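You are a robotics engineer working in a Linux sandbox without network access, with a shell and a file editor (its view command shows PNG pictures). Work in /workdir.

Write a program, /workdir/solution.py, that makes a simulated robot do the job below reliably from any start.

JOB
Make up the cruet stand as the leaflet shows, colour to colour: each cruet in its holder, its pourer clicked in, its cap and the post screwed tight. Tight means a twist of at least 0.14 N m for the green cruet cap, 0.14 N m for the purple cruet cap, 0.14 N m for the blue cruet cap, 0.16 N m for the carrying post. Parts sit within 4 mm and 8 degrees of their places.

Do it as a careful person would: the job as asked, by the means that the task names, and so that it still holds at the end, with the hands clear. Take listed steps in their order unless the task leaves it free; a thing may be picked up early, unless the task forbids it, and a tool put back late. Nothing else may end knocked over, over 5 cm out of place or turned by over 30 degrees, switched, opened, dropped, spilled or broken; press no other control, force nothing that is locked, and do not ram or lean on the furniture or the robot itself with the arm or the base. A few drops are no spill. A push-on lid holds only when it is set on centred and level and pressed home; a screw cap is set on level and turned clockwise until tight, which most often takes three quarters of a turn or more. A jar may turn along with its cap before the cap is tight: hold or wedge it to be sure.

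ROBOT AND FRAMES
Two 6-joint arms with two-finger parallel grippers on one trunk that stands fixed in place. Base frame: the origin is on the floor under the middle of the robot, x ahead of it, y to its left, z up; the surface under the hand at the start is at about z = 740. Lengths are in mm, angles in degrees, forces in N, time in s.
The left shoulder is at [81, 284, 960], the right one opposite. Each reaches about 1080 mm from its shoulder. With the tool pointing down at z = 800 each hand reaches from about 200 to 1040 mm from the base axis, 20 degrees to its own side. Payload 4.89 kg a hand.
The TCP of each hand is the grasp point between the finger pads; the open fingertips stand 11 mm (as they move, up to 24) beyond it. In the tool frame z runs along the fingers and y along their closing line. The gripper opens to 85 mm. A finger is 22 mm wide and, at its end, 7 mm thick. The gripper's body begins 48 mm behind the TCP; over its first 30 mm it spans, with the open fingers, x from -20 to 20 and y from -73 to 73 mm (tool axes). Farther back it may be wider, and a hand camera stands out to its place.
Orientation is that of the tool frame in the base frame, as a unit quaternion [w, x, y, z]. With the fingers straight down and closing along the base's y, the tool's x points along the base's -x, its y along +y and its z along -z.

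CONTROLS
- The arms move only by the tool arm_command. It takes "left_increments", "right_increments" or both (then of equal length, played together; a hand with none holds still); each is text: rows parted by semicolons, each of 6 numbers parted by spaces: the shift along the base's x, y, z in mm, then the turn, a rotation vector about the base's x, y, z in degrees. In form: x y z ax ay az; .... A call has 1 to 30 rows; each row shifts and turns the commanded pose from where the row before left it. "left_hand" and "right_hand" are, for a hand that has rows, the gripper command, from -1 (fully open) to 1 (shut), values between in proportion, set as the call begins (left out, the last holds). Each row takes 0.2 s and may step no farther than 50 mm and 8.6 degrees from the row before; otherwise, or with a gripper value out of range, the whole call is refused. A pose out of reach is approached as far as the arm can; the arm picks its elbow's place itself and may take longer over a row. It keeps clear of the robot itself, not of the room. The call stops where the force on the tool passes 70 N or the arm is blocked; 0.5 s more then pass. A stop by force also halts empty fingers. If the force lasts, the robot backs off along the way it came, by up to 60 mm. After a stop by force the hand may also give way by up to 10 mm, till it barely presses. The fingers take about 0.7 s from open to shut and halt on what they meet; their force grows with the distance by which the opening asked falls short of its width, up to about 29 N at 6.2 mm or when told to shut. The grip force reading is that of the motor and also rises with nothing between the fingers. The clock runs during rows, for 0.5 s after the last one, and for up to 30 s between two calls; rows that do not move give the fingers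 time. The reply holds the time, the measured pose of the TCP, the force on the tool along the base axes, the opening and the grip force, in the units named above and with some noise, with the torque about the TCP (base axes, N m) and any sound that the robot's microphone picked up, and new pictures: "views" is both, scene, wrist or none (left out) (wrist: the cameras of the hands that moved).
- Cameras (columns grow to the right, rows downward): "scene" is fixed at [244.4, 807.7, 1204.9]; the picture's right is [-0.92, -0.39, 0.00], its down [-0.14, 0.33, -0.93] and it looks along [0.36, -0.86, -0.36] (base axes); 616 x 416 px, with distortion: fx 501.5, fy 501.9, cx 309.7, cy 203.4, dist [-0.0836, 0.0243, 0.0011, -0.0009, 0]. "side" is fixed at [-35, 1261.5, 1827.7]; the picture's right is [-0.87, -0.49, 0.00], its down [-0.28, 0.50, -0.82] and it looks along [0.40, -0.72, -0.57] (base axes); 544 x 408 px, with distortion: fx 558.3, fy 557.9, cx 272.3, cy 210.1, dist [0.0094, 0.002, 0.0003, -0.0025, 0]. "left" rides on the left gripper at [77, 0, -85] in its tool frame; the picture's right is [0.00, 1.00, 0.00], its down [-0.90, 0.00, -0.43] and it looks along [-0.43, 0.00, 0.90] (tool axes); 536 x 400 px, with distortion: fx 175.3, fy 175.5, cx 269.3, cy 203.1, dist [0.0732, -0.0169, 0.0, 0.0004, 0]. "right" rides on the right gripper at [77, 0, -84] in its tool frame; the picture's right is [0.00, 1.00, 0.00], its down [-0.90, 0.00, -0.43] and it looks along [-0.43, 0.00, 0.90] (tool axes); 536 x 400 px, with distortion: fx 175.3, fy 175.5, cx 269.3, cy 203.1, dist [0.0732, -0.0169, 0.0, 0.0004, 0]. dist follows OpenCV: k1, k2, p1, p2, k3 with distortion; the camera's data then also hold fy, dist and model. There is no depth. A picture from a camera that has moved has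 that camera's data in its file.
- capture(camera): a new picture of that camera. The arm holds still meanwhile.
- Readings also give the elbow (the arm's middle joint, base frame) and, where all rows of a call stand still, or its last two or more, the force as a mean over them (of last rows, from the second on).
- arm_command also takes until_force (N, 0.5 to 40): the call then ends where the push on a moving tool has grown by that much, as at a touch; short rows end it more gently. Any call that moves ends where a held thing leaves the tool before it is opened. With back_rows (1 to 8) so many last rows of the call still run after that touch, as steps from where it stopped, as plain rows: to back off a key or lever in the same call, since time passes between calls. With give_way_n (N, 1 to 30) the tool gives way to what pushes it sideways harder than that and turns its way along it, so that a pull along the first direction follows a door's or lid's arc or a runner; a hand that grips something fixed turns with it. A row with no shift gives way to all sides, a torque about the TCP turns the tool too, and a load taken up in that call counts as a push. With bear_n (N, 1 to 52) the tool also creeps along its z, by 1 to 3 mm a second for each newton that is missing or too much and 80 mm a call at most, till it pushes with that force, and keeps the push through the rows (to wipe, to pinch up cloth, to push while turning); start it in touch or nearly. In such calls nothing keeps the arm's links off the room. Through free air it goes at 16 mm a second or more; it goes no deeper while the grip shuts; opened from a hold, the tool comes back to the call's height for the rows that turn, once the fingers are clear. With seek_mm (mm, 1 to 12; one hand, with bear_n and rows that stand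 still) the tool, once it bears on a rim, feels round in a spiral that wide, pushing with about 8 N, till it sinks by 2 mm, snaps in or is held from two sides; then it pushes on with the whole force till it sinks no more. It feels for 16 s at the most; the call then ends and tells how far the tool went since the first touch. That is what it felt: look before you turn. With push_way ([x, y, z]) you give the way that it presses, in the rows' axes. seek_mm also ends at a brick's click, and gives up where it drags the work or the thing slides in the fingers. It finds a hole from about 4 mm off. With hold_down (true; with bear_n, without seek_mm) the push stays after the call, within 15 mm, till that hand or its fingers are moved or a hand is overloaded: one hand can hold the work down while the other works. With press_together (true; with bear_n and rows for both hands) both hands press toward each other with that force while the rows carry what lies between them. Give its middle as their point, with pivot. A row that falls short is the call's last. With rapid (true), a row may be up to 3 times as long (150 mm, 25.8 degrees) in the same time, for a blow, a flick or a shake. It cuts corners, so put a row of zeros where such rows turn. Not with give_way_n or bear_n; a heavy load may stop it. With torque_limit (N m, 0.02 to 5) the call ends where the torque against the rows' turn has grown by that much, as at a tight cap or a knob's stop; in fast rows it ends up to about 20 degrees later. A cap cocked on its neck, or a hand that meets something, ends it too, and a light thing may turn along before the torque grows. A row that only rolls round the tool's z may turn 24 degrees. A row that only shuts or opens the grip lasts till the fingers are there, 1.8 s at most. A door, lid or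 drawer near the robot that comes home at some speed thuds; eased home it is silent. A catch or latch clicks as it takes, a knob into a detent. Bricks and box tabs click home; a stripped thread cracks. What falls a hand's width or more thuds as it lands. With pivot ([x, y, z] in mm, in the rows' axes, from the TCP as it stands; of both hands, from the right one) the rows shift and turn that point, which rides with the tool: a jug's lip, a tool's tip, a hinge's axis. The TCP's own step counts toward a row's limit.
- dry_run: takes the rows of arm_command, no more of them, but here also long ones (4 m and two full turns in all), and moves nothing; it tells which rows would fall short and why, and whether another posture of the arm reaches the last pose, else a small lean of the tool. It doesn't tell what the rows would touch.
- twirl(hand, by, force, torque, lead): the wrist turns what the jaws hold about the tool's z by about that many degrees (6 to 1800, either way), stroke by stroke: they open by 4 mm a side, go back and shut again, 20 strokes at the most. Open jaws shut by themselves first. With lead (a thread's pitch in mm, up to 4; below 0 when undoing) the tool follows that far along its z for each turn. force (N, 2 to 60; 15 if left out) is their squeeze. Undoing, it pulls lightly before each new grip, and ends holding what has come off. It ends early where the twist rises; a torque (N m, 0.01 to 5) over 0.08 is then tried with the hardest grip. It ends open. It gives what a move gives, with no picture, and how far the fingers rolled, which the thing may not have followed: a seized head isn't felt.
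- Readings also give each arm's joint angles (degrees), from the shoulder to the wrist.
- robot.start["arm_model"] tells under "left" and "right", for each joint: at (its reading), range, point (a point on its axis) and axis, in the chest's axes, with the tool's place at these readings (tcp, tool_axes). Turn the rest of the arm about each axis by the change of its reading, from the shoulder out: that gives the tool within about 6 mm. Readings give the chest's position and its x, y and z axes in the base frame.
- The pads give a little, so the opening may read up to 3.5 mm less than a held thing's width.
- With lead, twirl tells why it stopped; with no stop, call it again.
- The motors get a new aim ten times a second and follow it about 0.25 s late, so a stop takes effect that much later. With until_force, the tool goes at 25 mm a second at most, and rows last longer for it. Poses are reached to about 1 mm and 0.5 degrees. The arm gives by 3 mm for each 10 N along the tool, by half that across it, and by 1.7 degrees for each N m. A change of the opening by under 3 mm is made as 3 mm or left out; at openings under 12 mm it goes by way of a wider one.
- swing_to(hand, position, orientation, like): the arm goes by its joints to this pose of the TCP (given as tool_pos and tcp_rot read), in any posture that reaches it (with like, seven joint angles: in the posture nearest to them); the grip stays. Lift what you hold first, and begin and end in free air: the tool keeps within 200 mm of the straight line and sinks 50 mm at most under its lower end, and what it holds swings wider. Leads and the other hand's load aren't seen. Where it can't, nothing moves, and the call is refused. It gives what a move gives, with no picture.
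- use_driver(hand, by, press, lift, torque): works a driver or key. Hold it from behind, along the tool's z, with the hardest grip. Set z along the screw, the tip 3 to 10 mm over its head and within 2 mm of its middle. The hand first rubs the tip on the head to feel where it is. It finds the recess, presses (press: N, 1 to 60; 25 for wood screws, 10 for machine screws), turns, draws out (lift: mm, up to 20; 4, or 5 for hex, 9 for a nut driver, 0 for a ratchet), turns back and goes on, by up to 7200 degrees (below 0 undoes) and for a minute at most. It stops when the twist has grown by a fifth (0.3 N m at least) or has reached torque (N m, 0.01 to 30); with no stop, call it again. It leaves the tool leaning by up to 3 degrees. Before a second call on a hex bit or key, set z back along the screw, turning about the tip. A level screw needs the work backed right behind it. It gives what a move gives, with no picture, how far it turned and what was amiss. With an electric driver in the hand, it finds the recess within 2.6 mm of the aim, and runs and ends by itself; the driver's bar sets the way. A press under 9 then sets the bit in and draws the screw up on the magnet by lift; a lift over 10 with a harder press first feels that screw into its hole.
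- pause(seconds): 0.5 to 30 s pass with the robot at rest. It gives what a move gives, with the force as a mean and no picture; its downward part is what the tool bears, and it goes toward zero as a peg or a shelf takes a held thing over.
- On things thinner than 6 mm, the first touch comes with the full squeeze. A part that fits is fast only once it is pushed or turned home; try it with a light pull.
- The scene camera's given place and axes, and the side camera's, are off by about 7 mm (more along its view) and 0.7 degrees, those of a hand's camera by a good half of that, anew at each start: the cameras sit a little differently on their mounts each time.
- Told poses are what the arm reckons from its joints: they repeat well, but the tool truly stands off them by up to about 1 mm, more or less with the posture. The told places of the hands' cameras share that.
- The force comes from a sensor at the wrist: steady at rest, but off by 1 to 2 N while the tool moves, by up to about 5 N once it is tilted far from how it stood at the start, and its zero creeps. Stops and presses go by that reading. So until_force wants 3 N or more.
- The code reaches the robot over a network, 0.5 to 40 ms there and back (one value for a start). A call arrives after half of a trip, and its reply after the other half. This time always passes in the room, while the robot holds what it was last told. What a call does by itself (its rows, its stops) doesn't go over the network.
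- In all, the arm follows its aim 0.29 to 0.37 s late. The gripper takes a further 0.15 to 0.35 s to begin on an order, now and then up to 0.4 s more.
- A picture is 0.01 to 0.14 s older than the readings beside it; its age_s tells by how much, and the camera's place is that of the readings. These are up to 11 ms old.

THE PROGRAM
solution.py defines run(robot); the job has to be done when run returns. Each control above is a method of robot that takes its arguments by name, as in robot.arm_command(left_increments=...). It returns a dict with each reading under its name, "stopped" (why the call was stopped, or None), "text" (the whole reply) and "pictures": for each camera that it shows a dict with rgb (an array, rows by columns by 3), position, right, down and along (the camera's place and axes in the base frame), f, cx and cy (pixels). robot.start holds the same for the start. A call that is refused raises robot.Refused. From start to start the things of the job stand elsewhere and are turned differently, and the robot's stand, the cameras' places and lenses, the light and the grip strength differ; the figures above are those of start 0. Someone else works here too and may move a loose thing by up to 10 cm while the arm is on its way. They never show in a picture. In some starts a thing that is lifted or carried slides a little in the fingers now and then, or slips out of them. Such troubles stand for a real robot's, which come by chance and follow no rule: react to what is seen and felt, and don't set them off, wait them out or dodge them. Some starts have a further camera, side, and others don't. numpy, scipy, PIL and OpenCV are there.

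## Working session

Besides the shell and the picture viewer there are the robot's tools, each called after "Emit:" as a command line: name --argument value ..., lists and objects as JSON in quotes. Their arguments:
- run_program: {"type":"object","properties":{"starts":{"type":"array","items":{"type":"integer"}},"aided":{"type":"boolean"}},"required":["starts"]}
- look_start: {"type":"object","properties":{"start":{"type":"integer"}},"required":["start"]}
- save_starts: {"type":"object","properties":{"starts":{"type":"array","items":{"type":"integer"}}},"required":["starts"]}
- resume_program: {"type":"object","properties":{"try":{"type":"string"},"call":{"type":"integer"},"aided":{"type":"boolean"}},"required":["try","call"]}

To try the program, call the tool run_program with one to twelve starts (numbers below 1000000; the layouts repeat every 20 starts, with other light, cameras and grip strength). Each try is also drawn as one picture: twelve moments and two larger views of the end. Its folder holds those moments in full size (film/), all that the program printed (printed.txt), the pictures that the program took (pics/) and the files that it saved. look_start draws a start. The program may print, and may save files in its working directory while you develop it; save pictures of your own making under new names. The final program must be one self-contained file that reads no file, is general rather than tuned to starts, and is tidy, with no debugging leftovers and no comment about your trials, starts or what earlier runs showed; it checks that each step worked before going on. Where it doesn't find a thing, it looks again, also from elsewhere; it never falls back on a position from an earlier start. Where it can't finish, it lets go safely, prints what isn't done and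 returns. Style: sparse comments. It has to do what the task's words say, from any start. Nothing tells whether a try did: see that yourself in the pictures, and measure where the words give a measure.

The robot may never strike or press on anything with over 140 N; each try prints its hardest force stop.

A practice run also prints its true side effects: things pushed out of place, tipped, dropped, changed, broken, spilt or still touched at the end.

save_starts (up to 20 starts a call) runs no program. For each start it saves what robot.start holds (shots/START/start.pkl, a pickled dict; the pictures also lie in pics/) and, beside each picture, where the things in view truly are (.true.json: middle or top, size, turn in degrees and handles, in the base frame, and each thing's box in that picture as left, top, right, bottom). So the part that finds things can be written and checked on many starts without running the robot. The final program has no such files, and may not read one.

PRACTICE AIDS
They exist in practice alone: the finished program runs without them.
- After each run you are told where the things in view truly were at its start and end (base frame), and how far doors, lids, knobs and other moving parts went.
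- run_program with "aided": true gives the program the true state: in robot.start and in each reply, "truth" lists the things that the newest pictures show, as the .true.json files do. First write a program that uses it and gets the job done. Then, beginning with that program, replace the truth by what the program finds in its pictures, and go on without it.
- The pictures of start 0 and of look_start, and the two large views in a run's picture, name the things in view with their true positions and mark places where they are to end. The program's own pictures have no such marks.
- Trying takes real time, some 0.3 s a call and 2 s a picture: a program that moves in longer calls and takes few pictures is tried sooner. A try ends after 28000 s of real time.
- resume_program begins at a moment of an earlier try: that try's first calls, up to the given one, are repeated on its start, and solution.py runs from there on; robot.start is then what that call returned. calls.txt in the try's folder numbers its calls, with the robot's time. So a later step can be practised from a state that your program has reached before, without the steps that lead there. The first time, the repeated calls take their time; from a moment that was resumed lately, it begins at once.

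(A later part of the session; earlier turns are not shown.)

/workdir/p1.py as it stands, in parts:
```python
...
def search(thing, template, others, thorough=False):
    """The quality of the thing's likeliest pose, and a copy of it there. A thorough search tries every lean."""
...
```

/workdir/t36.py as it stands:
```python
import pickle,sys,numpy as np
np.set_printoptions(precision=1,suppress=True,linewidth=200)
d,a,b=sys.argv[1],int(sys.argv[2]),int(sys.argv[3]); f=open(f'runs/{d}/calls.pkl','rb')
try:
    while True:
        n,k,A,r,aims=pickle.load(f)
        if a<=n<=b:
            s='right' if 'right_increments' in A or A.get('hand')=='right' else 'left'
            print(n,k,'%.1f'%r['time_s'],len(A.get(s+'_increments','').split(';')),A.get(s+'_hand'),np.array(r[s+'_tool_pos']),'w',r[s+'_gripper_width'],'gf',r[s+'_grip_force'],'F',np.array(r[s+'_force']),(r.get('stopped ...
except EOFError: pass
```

Emit:
run_program --starts '[540,543,547,555]' --aided true

```text
start 540: the program ran to its end; ended at 1365 s after 690 calls; force stops 0; side effects: none; picture: runs/028_start540/film.png
truly, at the start (base frame, mm): cruet stand middle [647.0, 73.0, 758.0], turned -96.0 degrees; light soy cruet middle [569.0, 269.0, 800.0], turned -81.0 degrees; dark soy cruet middle [553.0, 368.0, 800.0], turned -81.0 degrees; vinegar cruet middle [668.0, 286.0, 800.0], turned -81.0 degrees; green pourer middle [555.0, -97.0, 758.0], turned 90.0 degrees; green cruet cap middle [650.0, -165.0, 764.0], turned 90.0 degrees; purple pourer middle [555.0, -165.0, 758.0], turned 90.0 degrees; purple cruet cap middle [650.0, -233.0, 764.0], turned 90.0 degrees; blue pourer middle [559.0, -314.0, 751.0], turned 126.0 degrees; blue cruet cap middle [650.0, -97.0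, 764.0], turned 90.0 degrees; carrying post middle [655.0, 390.0, 839.0], turned 99.0 degrees; cream tray middle [610.0, 327.0, 752.0], turned -81.0 degrees; orange tray middle [605.0, -165.0, 747.0], turned -90.0 degrees
truly, at the end (base frame, mm): cruet stand middle [647.0, 70.0, 758.0], turned -96.0 degrees; light soy cruet middle [623.0, 123.0, 812.0], turned -68.0 degrees; dark soy cruet middle [613.0, 23.0, 812.0], turned -128.0 degrees; vinegar cruet middle [705.0, 64.0, 812.0], turned -98.0 degrees; green pourer middle [623.0, 123.0, 875.0], turned 121.0 degrees; green cruet cap middle [623.0, 123.0, 874.0], turned 118.0 degrees; purple pourer middle [613.0, 23.0, 875.0], turned 69.0 degrees; purple cruet cap middle [613.0, 23.0, 874.0], turned 48.0 degrees; blue pourer middle [705.0, 64.0, 875.0], turned 67.0 degrees; blue cruet cap middle [705.0, 64.0, 874.0], turned 88.0 degrees; carrying post middle [647.0, 70.0, 851.0], turned 111.0 degrees; cream tray middle [610.0, 327.0, 752.0], turned -81.0 degrees; orange tray middle [605.0, -165.0, 747.0], turned -90.0 degrees
the blue cruet met something above its seat
the green cruet does not go in
The blue cap stands a twist of 0.27 N m.
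The green cap stands a twist of 0.23 N m.
The purple cap stands a twist of 0.24 N m.
The post stands a twist of 0.20 N m.
The cruet stand is made up.

start 543: the program ran to its end; ended at 1386 s after 737 calls; force stops 0; side effects: none; picture: runs/028_start543/film.png
truly, at the start (base frame, mm): cruet stand middle [602.0, -11.0, 758.0], turned -99.0 degrees; light soy cruet middle [557.0, 188.0, 800.0], turned -87.0 degrees; dark soy cruet middle [553.0, 288.0, 800.0], turned -87.0 degrees; vinegar cruet middle [657.0, 193.0, 800.0], turned -87.0 degrees; green pourer middle [559.0, -188.0, 758.0], turned 87.0 degrees; green cruet cap middle [650.0, -261.0, 764.0], turned 87.0 degrees; purple pourer middle [555.0, -256.0, 758.0], turned 87.0 degrees; purple cruet cap middle [646.0, -329.0, 764.0], turned 87.0 degrees; blue pourer middle [541.0, -349.0, 755.0], turned -30.0 degrees; blue cruet cap middle [654.0, -194.0, 764.0], turned 87.0 degrees; carrying post middle [657.0, 298.0, 839.0], turned 93.0 degrees; cream tray middle [605.0, 240.0, 752.0], turned -87.0 degrees; leaflet middle [841.0, -6.0, 873.0], turned -89.0 degrees; orange tray middle [605.0, -259.0, 747.0], turned -93.0 degrees
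truly, at the end (base frame, mm): cruet stand middle [602.0, -11.0, 758.0], turned -99.0 degrees; light soy cruet middle [582.0, 43.0, 812.0], turned -72.0 degrees; dark soy cruet middle [566.0, -56.0, 812.0], turned -132.0 degrees; vinegar cruet middle [660.0, -20.0, 812.0], turned -99.0 degrees; green cruet cap middle [582.0, 43.0, 874.0], turned 77.0 degrees; purple pourer middle [566.0, -56.0, 875.0], turned 45.0 degrees; purple cruet cap middle [566.0, -56.0, 874.0], turned 78.0 degrees; blue pourer middle [402.0, -153.0, 752.0], turned 152.0 degrees; blue cruet cap middle [654.0, -194.0, 764.0], turned 87.0 degrees; carrying post middle [602.0, -11.0, 851.0], turned 98.0 degrees; orange tray middle [605.0, -259.0, 747.0], turned -93.0 degrees; cream tray middle [605.0, 240.0, 752.0], turned -87.0 degrees
the green cruet met something above its seat
the blue pourer slid down in the fingers
the right arm did not arrive
the right arm did not arrive
the right arm did not arrive
the right arm did not arrive
the right arm did not arrive
the right arm did not arrive
the right arm did not arrive
the right arm did not arrive
the right arm did not arrive
the right arm did not arrive
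the right arm did not arrive
The green cap stands a twist of 0.28 N m.
The purple cap stands a twist of 0.45 N m.
The post stands a twist of 0.24 N m.
Not done: blue cap, blue pourer

start 547: the program ran to its end; ended at 1456 s after 743 calls; force stops 0; side effects: none; picture: runs/028_start547/film.png
truly, at the start (base frame, mm): cruet stand middle [599.0, -62.0, 758.0], turned -89.0 degrees; light soy cruet middle [557.0, 143.0, 800.0], turned -89.0 degrees; dark soy cruet middle [556.0, 243.0, 800.0], turned -89.0 degrees; vinegar cruet middle [657.0, 144.0, 800.0], turned -89.0 degrees; green pourer middle [571.0, -233.0, 758.0], turned 85.0 degrees; green cruet cap middle [660.0, -308.0, 764.0], turned 85.0 degrees; purple pourer middle [566.0, -301.0, 758.0], turned 85.0 degrees; purple cruet cap middle [655.0, -376.0, 764.0], turned 85.0 degrees; blue pourer middle [465.0, -434.0, 751.0], turned -23.0 degrees; blue cruet cap middle [666.0, -241.0, 764.0], turned 85.0 degrees; carrying post middle [660.0, 249.0, 839.0], turned 91.0 degrees; cream tray middle [606.0, 193.0, 752.0], turned -89.0 degrees; orange tray middle [615.0, -305.0, 747.0], turned -95.0 degrees; leaflet middle [863.0, -98.0, 873.0], turned -87.0 degrees
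truly, at the end (base frame, mm): cruet stand middle [599.0, -63.0, 758.0], turned -89.0 degrees; light soy cruet middle [569.0, -13.0, 812.0], turned -61.0 degrees; dark soy cruet middle [570.0, -113.0, 812.0], turned -122.0 degrees; vinegar cruet middle [657.0, -62.0, 812.0], turned -91.0 degrees; green pourer middle [569.0, -13.0, 875.0], turned 140.0 degrees; green cruet cap middle [569.0, -13.0, 874.0], turned 82.0 degrees; purple cruet cap middle [570.0, -113.0, 874.0], turned 81.0 degrees; blue cruet cap middle [657.0, -62.0, 874.0], turned 79.0 degrees; carrying post middle [599.0, -63.0, 851.0], turned 96.0 degrees; orange tray middle [615.0, -305.0, 747.0], turned -95.0 degrees; cream tray middle [606.0, 193.0, 752.0], turned -89.0 degrees
the blue cruet met something above its seat
the green cruet met something above its seat
the green pourer does not go in
The blue cap stands a twist of 0.45 N m.
The green cap stands a twist of 0.28 N m.
The purple cap stands a twist of 0.23 N m.
The post stands a twist of 0.23 N m.
The cruet stand is made up.

start 555: the program ran to its end; ended at 2181 s after 1208 calls; force stops 0; side effects: none; picture: runs/028_start555/film.png
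truly, at the start (base frame, mm): cruet stand middle [581.0, 2.0, 758.0], turned -90.0 degrees; light soy cruet middle [565.0, 201.0, 800.0], turned -92.0 degrees; dark soy cruet middle [569.0, 301.0, 800.0], turned -92.0 degrees; vinegar cruet middle [665.0, 197.0, 800.0], turned -92.0 degrees; green pourer middle [566.0, -193.0, 758.0], turned 82.0 degrees; green cruet cap middle [651.0, -274.0, 764.0], turned 82.0 degrees; purple pourer middle [556.0, -261.0, 758.0], turned 82.0 degrees; purple cruet cap middle [641.0, -341.0, 764.0], turned 82.0 degrees; blue pourer middle [527.0, -316.0, 755.0], turned 55.0 degrees; blue cruet cap middle [660.0, -206.0, 764.0], turned 82.0 degrees; carrying post middle [674.0, 302.0, 839.0], turned 88.0 degrees; orange tray middle [606.0, -268.0, 747.0], turned -98.0 degrees; cream tray middle [617.0, 249.0, 752.0], turned -92.0 degrees
truly, at the end (base frame, mm): cruet stand middle [581.0, 3.0, 758.0], turned -90.0 degrees; light soy cruet middle [553.0, 53.0, 812.0], turned -63.0 degrees; dark soy cruet middle [552.0, -48.0, 812.0], turned -123.0 degrees; vinegar cruet middle [616.0, -59.0, 812.0], turned -115.0 degrees; green pourer middle [553.0, 53.0, 875.0], turned 103.0 degrees; green cruet cap middle [553.0, 53.0, 874.0], turned 78.0 degrees; purple pourer middle [552.0, -48.0, 875.0], turned 38.0 degrees; purple cruet cap middle [552.0, -48.0, 874.0], turned 77.0 degrees; blue pourer middle [616.0, -59.0, 875.0], turned 56.0 degrees; blue cruet cap middle [410.0, -148.0, 760.0], turned 45.0 degrees; carrying post middle [581.0, 3.0, 851.0], turned 93.0 degrees; orange tray middle [606.0, -268.0, 747.0], turned -98.0 degrees; cream tray middle [617.0, 249.0, 752.0], turned -92.0 degrees
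the green cruet met something above its seat
the blue cap met something above its seat
the blue cap could not be brought over its seat
the blue cap could not be brought over its seat
the blue cap could not be brought over its seat
the blue cap could not be brought over its seat
the blue cap could not be brought over its seat
the blue cap could not be brought over its seat
the blue cap could not be brought over its seat
the blue cap could not be brought over its seat
the blue cap could not be brought over its seat
the blue cap could not be brought over its seat
the blue cap could not be brought over its seat
the green cap could not be brought over its seat
the green cap could not be brought over its seat
The green cap stands a twist of 0.23 N m.
The purple cap stands a twist of 0.22 N m.
The post stands a twist of 0.25 N m.
Not done: blue cap
```

```bash
cd /workdir && for d in runs/028_*; do echo "== $d"; python - $d <<'E'
import sys,re
out='';ins=False
for l in open(sys.argv[1]+'/log.txt'):
    if ' ERR ' in l: out+='\n'+l[7:].strip()+' z:'; ins=True
    m=re.search(r'feel True at \[(.*?)\]',l)
    if m and ins: out+=' %.0f'%float(m.group(1).split()[2])
    if '  IN ' in l: out+=' IN'; ins=False
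    if 'TROUBLE' in l: out+=' !'+l[15:].strip()
print(out)
E
done
```

```text
== runs/028_start540

ERR blue cruet [ -0.   -0.  -12.3] z: 835 835 835 835 835 835 835 855 !the blue cruet met something above its seat call 85 819 833 IN
ERR purple cruet [-2.3  2.2  0. ] z: 834 IN
ERR green cruet [ -1.7  -2.7 -12.3] z: 834 834 834 834 834 834 835 849 849 847 853 853 854 850 853 !the green cruet does not go in call 212 824 833 IN
ERR green pourer [-0.  -0.  -5.9] z: 896 896 896 896 896 904 904 904 904 896 IN
ERR purple pourer [-2.9 -1.4  0. ] z: 896 IN
ERR blue pourer [-1.6  2.8 -5.9] z: 903 896 IN
ERR blue cap [ -0.   -0.  -11.1] z: 898 899 899 899 898 898 899 916 917 917 917 917 917 899 IN
ERR green cap [ 2.6 -1.8  0. ] z: 917 917 916 899 IN
ERR purple cap [ -1.7  -2.7 -11.1] z: 916 898 IN
ERR post [-0.  -0.  -9.8] z: 957 944 IN
== runs/028_start543

ERR blue cruet [ -0.   -0.  -12.3] z: 834 848 848 834 IN
ERR purple cruet [ 1.9 -2.6  0. ] z: 849 853 849 849 850 853 853 853 850 848 833 IN
ERR green cruet [  3.2   0.1 -12.3] z: 850 853 !the green cruet met something above its seat call 160 817 832 IN
ERR green pourer [-0.  -0.  -5.9] z: 892 893 893 892 900 900 900 900 893 IN
ERR purple pourer [-1.7 -2.7  0. ] z: 902 902 895 IN !the blue pourer slid down in the fingers call 326 !the right arm did not arrive call 348 !the right arm did not arrive call 367 !the right arm did not arrive call 386 !the right arm did not arrive call 405 !the right arm did not arrive call 424 !the right arm did not arrive call 443 !the right arm did not arrive call 462 !the right arm did not arrive call 481 !the right arm did not arrive call 500 !the right arm did not arrive call 519 !the right arm did not arrive call 538
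ERR green cap [ -2.4   2.1 -11.1] z: 898 898 898 899 899 898 898 916 916 916 916 916 916 898 IN
ERR purple cap [ -0.   -0.  -11.1] z: 899 917 900 IN
ERR post [2.  2.5 0. ] z: 956 956 956 956 943 IN
== runs/028_start547

ERR blue cruet [ -0.   -0.  -12.3] z: 836 850 855 !the blue cruet met something above its seat call 67 820 832 IN
ERR purple cruet [ 2.8 -1.6  0. ] z: 849 853 849 847 833 IN
ERR green cruet [ -3.2  -0.4 -12.3] z: 834 834 834 838 835 834 834 848 853 !the green cruet met something above its seat call 188 818 833 IN
ERR green pourer [-0.  -0.  -5.9] z: 896 896 896 896 896 896 896 903 903 903 903 903 903 903 904 !the green pourer does not go in call 297 774 895 IN
ERR purple pourer [ 2.3 -2.2  0. ] z: 903 903 896 IN
ERR blue pourer [ 2.8  1.5 -5.9] z: 903 903 903 896 IN
ERR blue cap [ -0.   -0.  -11.1] z: 899 900 900 900 900 899 899 917 917 917 917 917 899 IN
ERR green cap [ 2.9 -1.4  0. ] z: 899 IN
ERR purple cap [  2.4  -2.1 -11.1] z: 900 917 917 900 IN
ERR post [-0.  -0.  -9.8] z: 944 943 943 943 943 943 944 956 956 956 956 956 956 943 IN
== runs/028_start555

ERR blue cruet [ -0.   -0.  -12.3] z: 835 850 850 835 IN
ERR purple cruet [-3.   1.1  0. ] z: 834 IN
ERR green cruet [  3.2   0.1 -12.3] z: 848 853 !the green cruet met something above its seat call 124 818 832 IN
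ERR green pourer [-0.  -0.  -5.9] z: 895 895 895 902 902 895 IN
ERR purple pourer [-1.7  2.7  0. ] z: 903 903 903 903 903 896 IN
ERR blue pourer [ 1.4  2.9 -5.9] z: 904 904 904 904 904 896 IN
ERR blue cap [ -0.   -0.  -11.1] z: 899 899 900 899 899 899 899 919 !the blue cap met something above its seat call 422 783 !the blue cap could not be brought over its seat call 469 780 !the blue cap could not be brought over its seat call 518 780 !the blue cap could not be brought over its seat call 569 780 !the blue cap could not be brought over its seat call 620 780 !the blue cap could not be brought over its seat call 669 779 !the blue cap could not be brought over its seat call 718 780 !the blue cap could not be brought over its seat call 767 780 !the blue cap could not be brought over its seat call 816 779 !the blue cap could not be brought over its seat call 865 779 !the blue cap could not be brought over its seat call 914 780 !the blue cap could not be brought over its seat call 963 779 !the green cap could not be brought over its seat call 1008 780 !the green cap could not be brought over its seat call 1057 780
ERR green cap [-3.2  0.3  0. ] z: 898 IN
ERR purple cap [ -3.2  -0.  -11.1] z: 918 900 IN
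ERR post [-0.  -0.  -9.8] z: 943 956 956 957 957 944 IN
```

```bash
cd /workdir && awk '/ERR blue cap/{f=1} f' runs/028_start555/log.txt | cut -c1-175 | head -64
```

```text
 614.5 ERR blue cap [ -0.   -0.  -11.1]
 620.7   feel True at [641.2   3.1 899.4] from goal [ 0.1 -0.7 27.2] F [1.1 0.1 1.9]
 624.4       fit-held blue cap [97] q 0.59 moved [0. 0. 0.] rot [0. 0. 0.] err [ 1.4 -0.3 -0.9] tilt 0/0
 624.4       fit-held blue cap [97] q 0.59 moved [0. 0. 0.] rot [0. 0. 0.] err [ 1.4 -0.3 -0.9] tilt 0/0
 624.4       fit-held blue cap [97] q 0.63 moved [ 0.5 -0.  -0.5] rot [0.  0.4 0. ] err [ 0.9 -0.3 -0.4] tilt 0/0
 624.4       fit stand [97] q 0.56 moved [-0.7 -0.6  0. ] rot [ 0.   0.  -0.1] err [-0.3 -0.4 -0.9] tilt 0/0
 624.4   aim [640.6   3.5 899.3] yaw 0 tilt 0 load err [ 1.4 -0.3 -0.9] tilt 0/0 base err [ 1.3  1.4 -1.4] tilt 0/0
 630.6   feel True at [641.8   3.5 899.3] from goal [-1.9  0.4 27.1] F [-0.4 -0.1  2.3]
 634.8   feel True at [641.7   4.6 899.5] from goal [-0.1 -0.6 27.3] F [-0.6 -0.4  1.5]
 639.0   feel True at [639.9   4.9 899.2] from goal [ 0.8  1.  27. ] F [ 0.4 -0.5  1.3]
 640.2    TRUTH vinegar cruet [639.0, 4.0, 813.0] -> [638.0, 4.0, 819.0] 1
 640.2    TRUTH blue pourer [639.0, 5.0, 875.0] -> [638.0, 5.0, 881.0] 1
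 643.2    TRUTH vinegar cruet [638.0, 4.0, 820.0] -> [638.0, 4.0, 813.0] 0
 643.2    TRUTH blue pourer [638.0, 5.0, 882.0] -> [638.0, 4.0, 875.0] 0
 643.2   feel True at [639.1   3.8 899.2] from goal [ 1.   1.5 27. ] F [ 0.4 -1.   1.3]
 644.5    TRUTH vinegar cruet [638.0, 4.0, 813.0] -> [638.0, 3.0, 820.0] 1
 644.5    TRUTH blue pourer [638.0, 4.0, 875.0] -> [637.0, 4.0, 883.0] 1
 647.4    TRUTH vinegar cruet [638.0, 2.0, 821.0] -> [638.0, 2.0, 813.0] 0
 647.4    TRUTH blue pourer [638.0, 3.0, 883.0] -> [638.0, 2.0, 875.0] 0
 647.4   feel True at [639.2   2.2 899.3] from goal [-0.6  1.8 27.1] F [ 0.7 -0.2 -0.8]
 648.7    TRUTH vinegar cruet [638.0, 2.0, 813.0] -> [638.0, 2.0, 820.0] 1
 648.7    TRUTH blue pourer [638.0, 2.0, 875.0] -> [638.0, 3.0, 883.0] 1
 651.6    TRUTH vinegar cruet [639.0, 2.0, 821.0] -> [640.0, 2.0, 813.0] 0
 651.6    TRUTH blue pourer [639.0, 2.0, 883.0] -> [640.0, 2.0, 875.0] 0
 651.6   feel True at [642.    1.5 899.2] from goal [-0.5  0.1 27. ] F [-0.2  0.3 -1.5]
 652.9    TRUTH vinegar cruet [640.0, 2.0, 813.0] -> [640.0, 1.0, 820.0] 0
 652.9    TRUTH blue pourer [640.0, 2.0, 875.0] -> [640.0, 1.0, 883.0] 0
 654.2    TRUTH vinegar cruet [640.0, 1.0, 820.0] -> [640.0, 1.0, 868.0] 0
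 654.2    TRUTH blue pourer [640.0, 1.0, 883.0] -> [640.0, 1.0, 930.0] 0
 655.3       fit-held blue cap [98] q 0.87 moved [ 0. -0. -1.] rot [0. 0. 0.] err [ 1.1 -0.1 -0.7] tilt 0/0
 655.3       fit-held blue cap [98] q 0.88 moved [ 0. -0. -1.] rot [0. 0. 0.] err [ 1.1 -0.1 -0.7] tilt 0/0
 655.3       fit-held blue cap [98] q 0.88 moved [-0. -0. -1.] rot [ 0.   0.2 -0. ] err [ 1.1 -0.1 -0.7] tilt 0/0
 655.3       fit stand [98] q 0.50 moved [-0.9 -0.4  0. ] rot [0.  0.  0.4] err [ 0.5 -0.2 -0.9] tilt 0/0
 655.3   aim [640.6   3.5 899.3] yaw 0 tilt -0 load err [ 1.1 -0.1 -1.7] tilt 0/0 base err [  1.3   0.4 -56.4] tilt 0/0
 656.5    TRUTH blue pourer [639.0, 3.0, 930.0] -> [643.0, 3.0, 931.0] 1
 660.3    TRUTH vinegar cruet [643.0, 3.0, 868.0] -> [644.0, 2.0, 832.0] 1
 660.3    TRUTH blue pourer [643.0, 3.0, 931.0] -> [643.0, 3.0, 895.0] 1
 660.3   feel True at [644.2   3.  919. ] from goal [-1.5 -0.6 46.8] F [ 0.2  0.5 -1.7]
 660.3 TROUBLE the blue cap met something above its seat call 422
 661.9    TRUTH vinegar cruet [644.0, 2.0, 832.0] -> [643.0, 4.0, 862.0] 0
 661.9    TRUTH blue pourer [643.0, 3.0, 895.0] -> [642.0, 4.0, 924.0] 0
 663.2    TRUTH vinegar cruet [643.0, 4.0, 862.0] -> [643.0, 4.0, 868.0] 0
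 663.2    TRUTH blue pourer [642.0, 4.0, 924.0] -> [643.0, 4.0, 930.0] 0
 668.3    TRUTH dark soy cruet [552.0, -46.0, 812.0] -> [543.0, -44.0, 816.0] 12
 668.3    TRUTH vinegar cruet [643.0, 4.0, 868.0] -> [617.0, -58.0, 812.0] 0
 668.3    TRUTH purple pourer [552.0, -46.0, 875.0] -> [530.0, -39.0, 877.0] 12
 668.3    TRUTH blue pourer [643.0, 4.0, 930.0] -> [617.0, -58.0, 875.0] 0
 670.9   feel False at [ 410.5 -149.9  787. ] from goal [ 0.3  0.1 -0.6] F [0.7 0.3 0.8]
 672.3   feel True at [ 410.7 -149.7  783.3] from goal [ 0.5  0.3 63.7] F [0.6 0.7 0.9]
 673.8    TRUTH blue cruet cap [410.0, -150.0, 764.0] -> [420.0, -150.0, 760.0] 0
 692.5     search blue cap [99, 100, 101, 102] q 0.90 err [-0.1  0.9 -0.6] tilt 0/0 cpu 0.5
 692.5     mouth blue cap -0.57
 692.5       fit orange tray [99, 100, 101, 102] q 0.76 moved [1.3 0.7 0. ] rot [0.  0.  0.4] err [2.7 0.4 0. ] tilt 0/0
 695.9       fit blue cap [103] q 0.92 moved [ 0.1  0.1 -0.4] rot [0. 0. 0.] err [-0.   1.  -0.9] tilt 0/0
 698.6   feel False at [ 420.4 -147.9  779.5] from goal [0.5 1.2 0.1] F [ 0.2 -0.1  0.6]
 698.6       fit blue cap [104] q 0.87 moved [0.3 0.  0.1] rot [0. 0. 0.] err [ 0.2  0.9 -0.5] tilt 0/0
 698.6       fit blue cap [99, 100, 101, 102, 104] q 0.89 moved [ 0.1 -0.   0.1] rot [0. 0. 0.] err [ 0.   0.9 -0.5] tilt 0/0
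 700.7       fit-held blue cap [105] q 0.94 moved [-0.1  0.6 -0.1] rot [0. 0. 0.] err [ 0.1  0.7 -0.3] tilt 0/0
 700.7   took blue cap right yaw 0 tilt 0 w 32.9 load [ 0.3  0.1 40. ] call 446
 707.1       fit-held blue cap [106] q 0.94 moved [0.  0.  0.3] rot [0. 0. 0.] err [ 0.4  0.9 -1. ] tilt 0/0
 707.1       fit-held blue cap [106] q 0.94 moved [0.  0.  0.3] rot [0. 0. 0.] err [ 0.4  0.9 -1. ] tilt 0/0
 707.1       fit-held blue cap [106] q 0.94 moved [0.1 0.  0.1] rot [-0.  -0.3 -0. ] err [ 0.3  0.9 -0.8] tilt 0/0
 707.1       fit stand [106] q 0.31 moved [-0.6  0.2  0. ] rot [ 0.   0.  -0.5] err [ 0.8  0.4 -0.9] tilt 0/0
 712.6       fit stand [107, 108] q 0.37 moved [0.1 0.1 0. ] rot [ 0.   0.  -0.6] err [ 1.5  0.2 -0.9] tilt 0/0
```

```bash
cd /workdir && awk '/slid down/{f=1} f' runs/028_start543/log.txt | cut -c1-175 | head -32; python t36.py 028_start543 336 350
```

```text
 504.6 TROUBLE the blue pourer slid down in the fingers call 326
 509.9   feel False at [ 406.1 -155.1  793.6] from goal [ 1.2 -0.6 -0.3] F [-0.6  1.  -0.4]
 513.2   feel True at [ 405.5 -155.2  765.5] from goal [ 0.6 -0.7 39.6] F [ 0.5  0.5 -1. ]
 514.4    TRUTH blue pourer [409.0, -155.0, 752.0] -> [402.0, -153.0, 752.0] 90
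 533.4     search blue pourer [75, 76, 77, 78] q 0.79 err [ 0.1 -0.9 -0.3] tilt 89/90 cpu 1.1
 533.4       fit orange tray [75, 76, 77, 78] q 0.72 moved [ 0.  -4.1  0. ] rot [0.  0.  0.3] err [ 1.5 -3.3  0. ] tilt 0/0
 537.4     off [5.8 7.6 0.3] at [ 388.2 -183.2  808.1]
 539.5     off [5.8 7.5 0.3] at [ 388.2 -183.3  808.1]
 541.6     off [5.8 7.5 0.3] at [ 388.2 -183.3  808.1]
 542.9 TROUBLE the right arm did not arrive call 348
 543.8     off [  8.5  10.7 -25.9] at [ 388.2 -183.3  808.1]
 546.4     off [  7.9  10.2 -25.6] at [395.  -93.7 808.4]
 564.4     search blue pourer [79, 80, 81, 82] q 0.82 err [ 0.2 -0.8 -0.5] tilt 89/90 cpu 1.0
 564.4       fit orange tray [79, 80, 81, 82] q 0.71 moved [-0.2  0.   0. ] rot [ 0.   0.  -0.1] err [ 1.2 -3.3  0. ] tilt 0/0
 568.3     off [ 3.4  7.3 -0.1] at [ 386.9 -183.9  808. ]
 570.5     off [ 3.4  7.3 -0.1] at [ 386.9 -183.9  808. ]
 572.6     off [ 3.4  7.3 -0.1] at [ 386.9 -183.9  808. ]
 573.8 TROUBLE the right arm did not arrive call 367
 574.7     off [  8.6  11.  -24.6] at [ 387.2 -183.8  809.3]
 577.4     off [  8.5  11.1 -25. ] at [395.7 -92.7 808.9]
 595.4     search blue pourer [83, 84, 85, 86] q 0.80 err [ 0.2 -0.8 -0.7] tilt 89/90 cpu 1.0
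 595.4       fit orange tray [83, 84, 85, 86] q 0.71 moved [-0.2  0.2  0. ] rot [0. 0. 0.] err [ 1.1 -3.1  0. ] tilt 0/0
 599.3     off [5.2 6.8 0.1] at [ 387.3 -183.7  808. ]
 601.4     off [5.2 6.8 0.1] at [ 387.3 -183.7  808. ]
 603.5     off [5.2 6.8 0.1] at [ 387.3 -183.7  808. ]
 604.8 TROUBLE the right arm did not arrive call 386
 605.7     off [  8.6  10.2 -26.1] at [ 387.3 -183.7  808. ]
 608.1     off [  7.4  10.3 -25.5] at [394.6 -93.5 808.6]
 626.1     search blue pourer [87, 88, 89, 90] q 0.82 err [ 0.2 -0.9 -0.5] tilt 89/90 cpu 1.0
 626.1       fit orange tray [87, 88, 89, 90] q 0.70 moved [ 0.1 -0.1  0. ] rot [ 0.   0.  -0.1] err [ 1.2 -3.2  0. ] tilt 0/0
 630.1     off [ 4.8  6.5 -0.3] at [ 386.8 -184.   807.4]
 632.2     off [ 4.9  6.6 -0.2] at [ 386.9 -183.9  807.5]
336 arm_command 522.7 14 -0.1011764705882352 [ 408.9 -166.5  817.9] w 46.4 gf 0.0 F [-0.2 -2.3 -1.2] 
338 arm_command 528.6 26 -0.1011764705882352 [ 408.7 -136.6  817.3] w 46.4 gf 0.1 F [-1.1  2.6 -0.1] 
340 arm_command 532.1 14 -0.1011764705882352 [ 411.  -150.6  818. ] w 46.4 gf 0.1 F [ 0.   1.  -1.2] 
341 arm_command 533.4 3 None [ 411.1 -150.7  807.8] w 46.4 gf 0.0 F [ 0.   1.1 -0.7] 
343 arm_command 537.4 13 -0.007058823529412006 [ 388.2 -183.2  808.1] w 42.5 gf 0.2 F [ 0.8 -3.7 -0.4] 
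344 arm_command 538.7 3 None [ 388.2 -183.3  808.1] w 42.5 gf 0.1 F [ 0.8 -3.5 -0.9] 
345 arm_command 539.5 3 -0.007058823529412006 [ 388.2 -183.3  808.1] w 42.5 gf 0.0 F [ 0.7 -4.  -0.4] 
346 arm_command 540.8 3 None [ 388.2 -183.3  808.1] w 42.5 gf 0.1 F [ 0.6 -3.7 -0.3] 
347 arm_command 541.6 3 -0.007058823529412006 [ 388.2 -183.3  808.1] w 42.5 gf 0.0 F [ 0.5 -3.9 -0.2] 
348 arm_command 542.9 3 None [ 388.2 -183.3  808.1] w 42.5 gf 0.1 F [ 0.5 -3.8 -0.4] 
349 arm_command 543.8 5 None [ 388.2 -183.3  808.1] w 42.5 gf 0.1 F [ 0.7 -3.4 -0.1] 
350 arm_command 546.4 10 -0.1011764705882352 [395.  -93.7 808.4] w 46.4 gf 0.0 F [-0.1  0.5 -0.9] 
```

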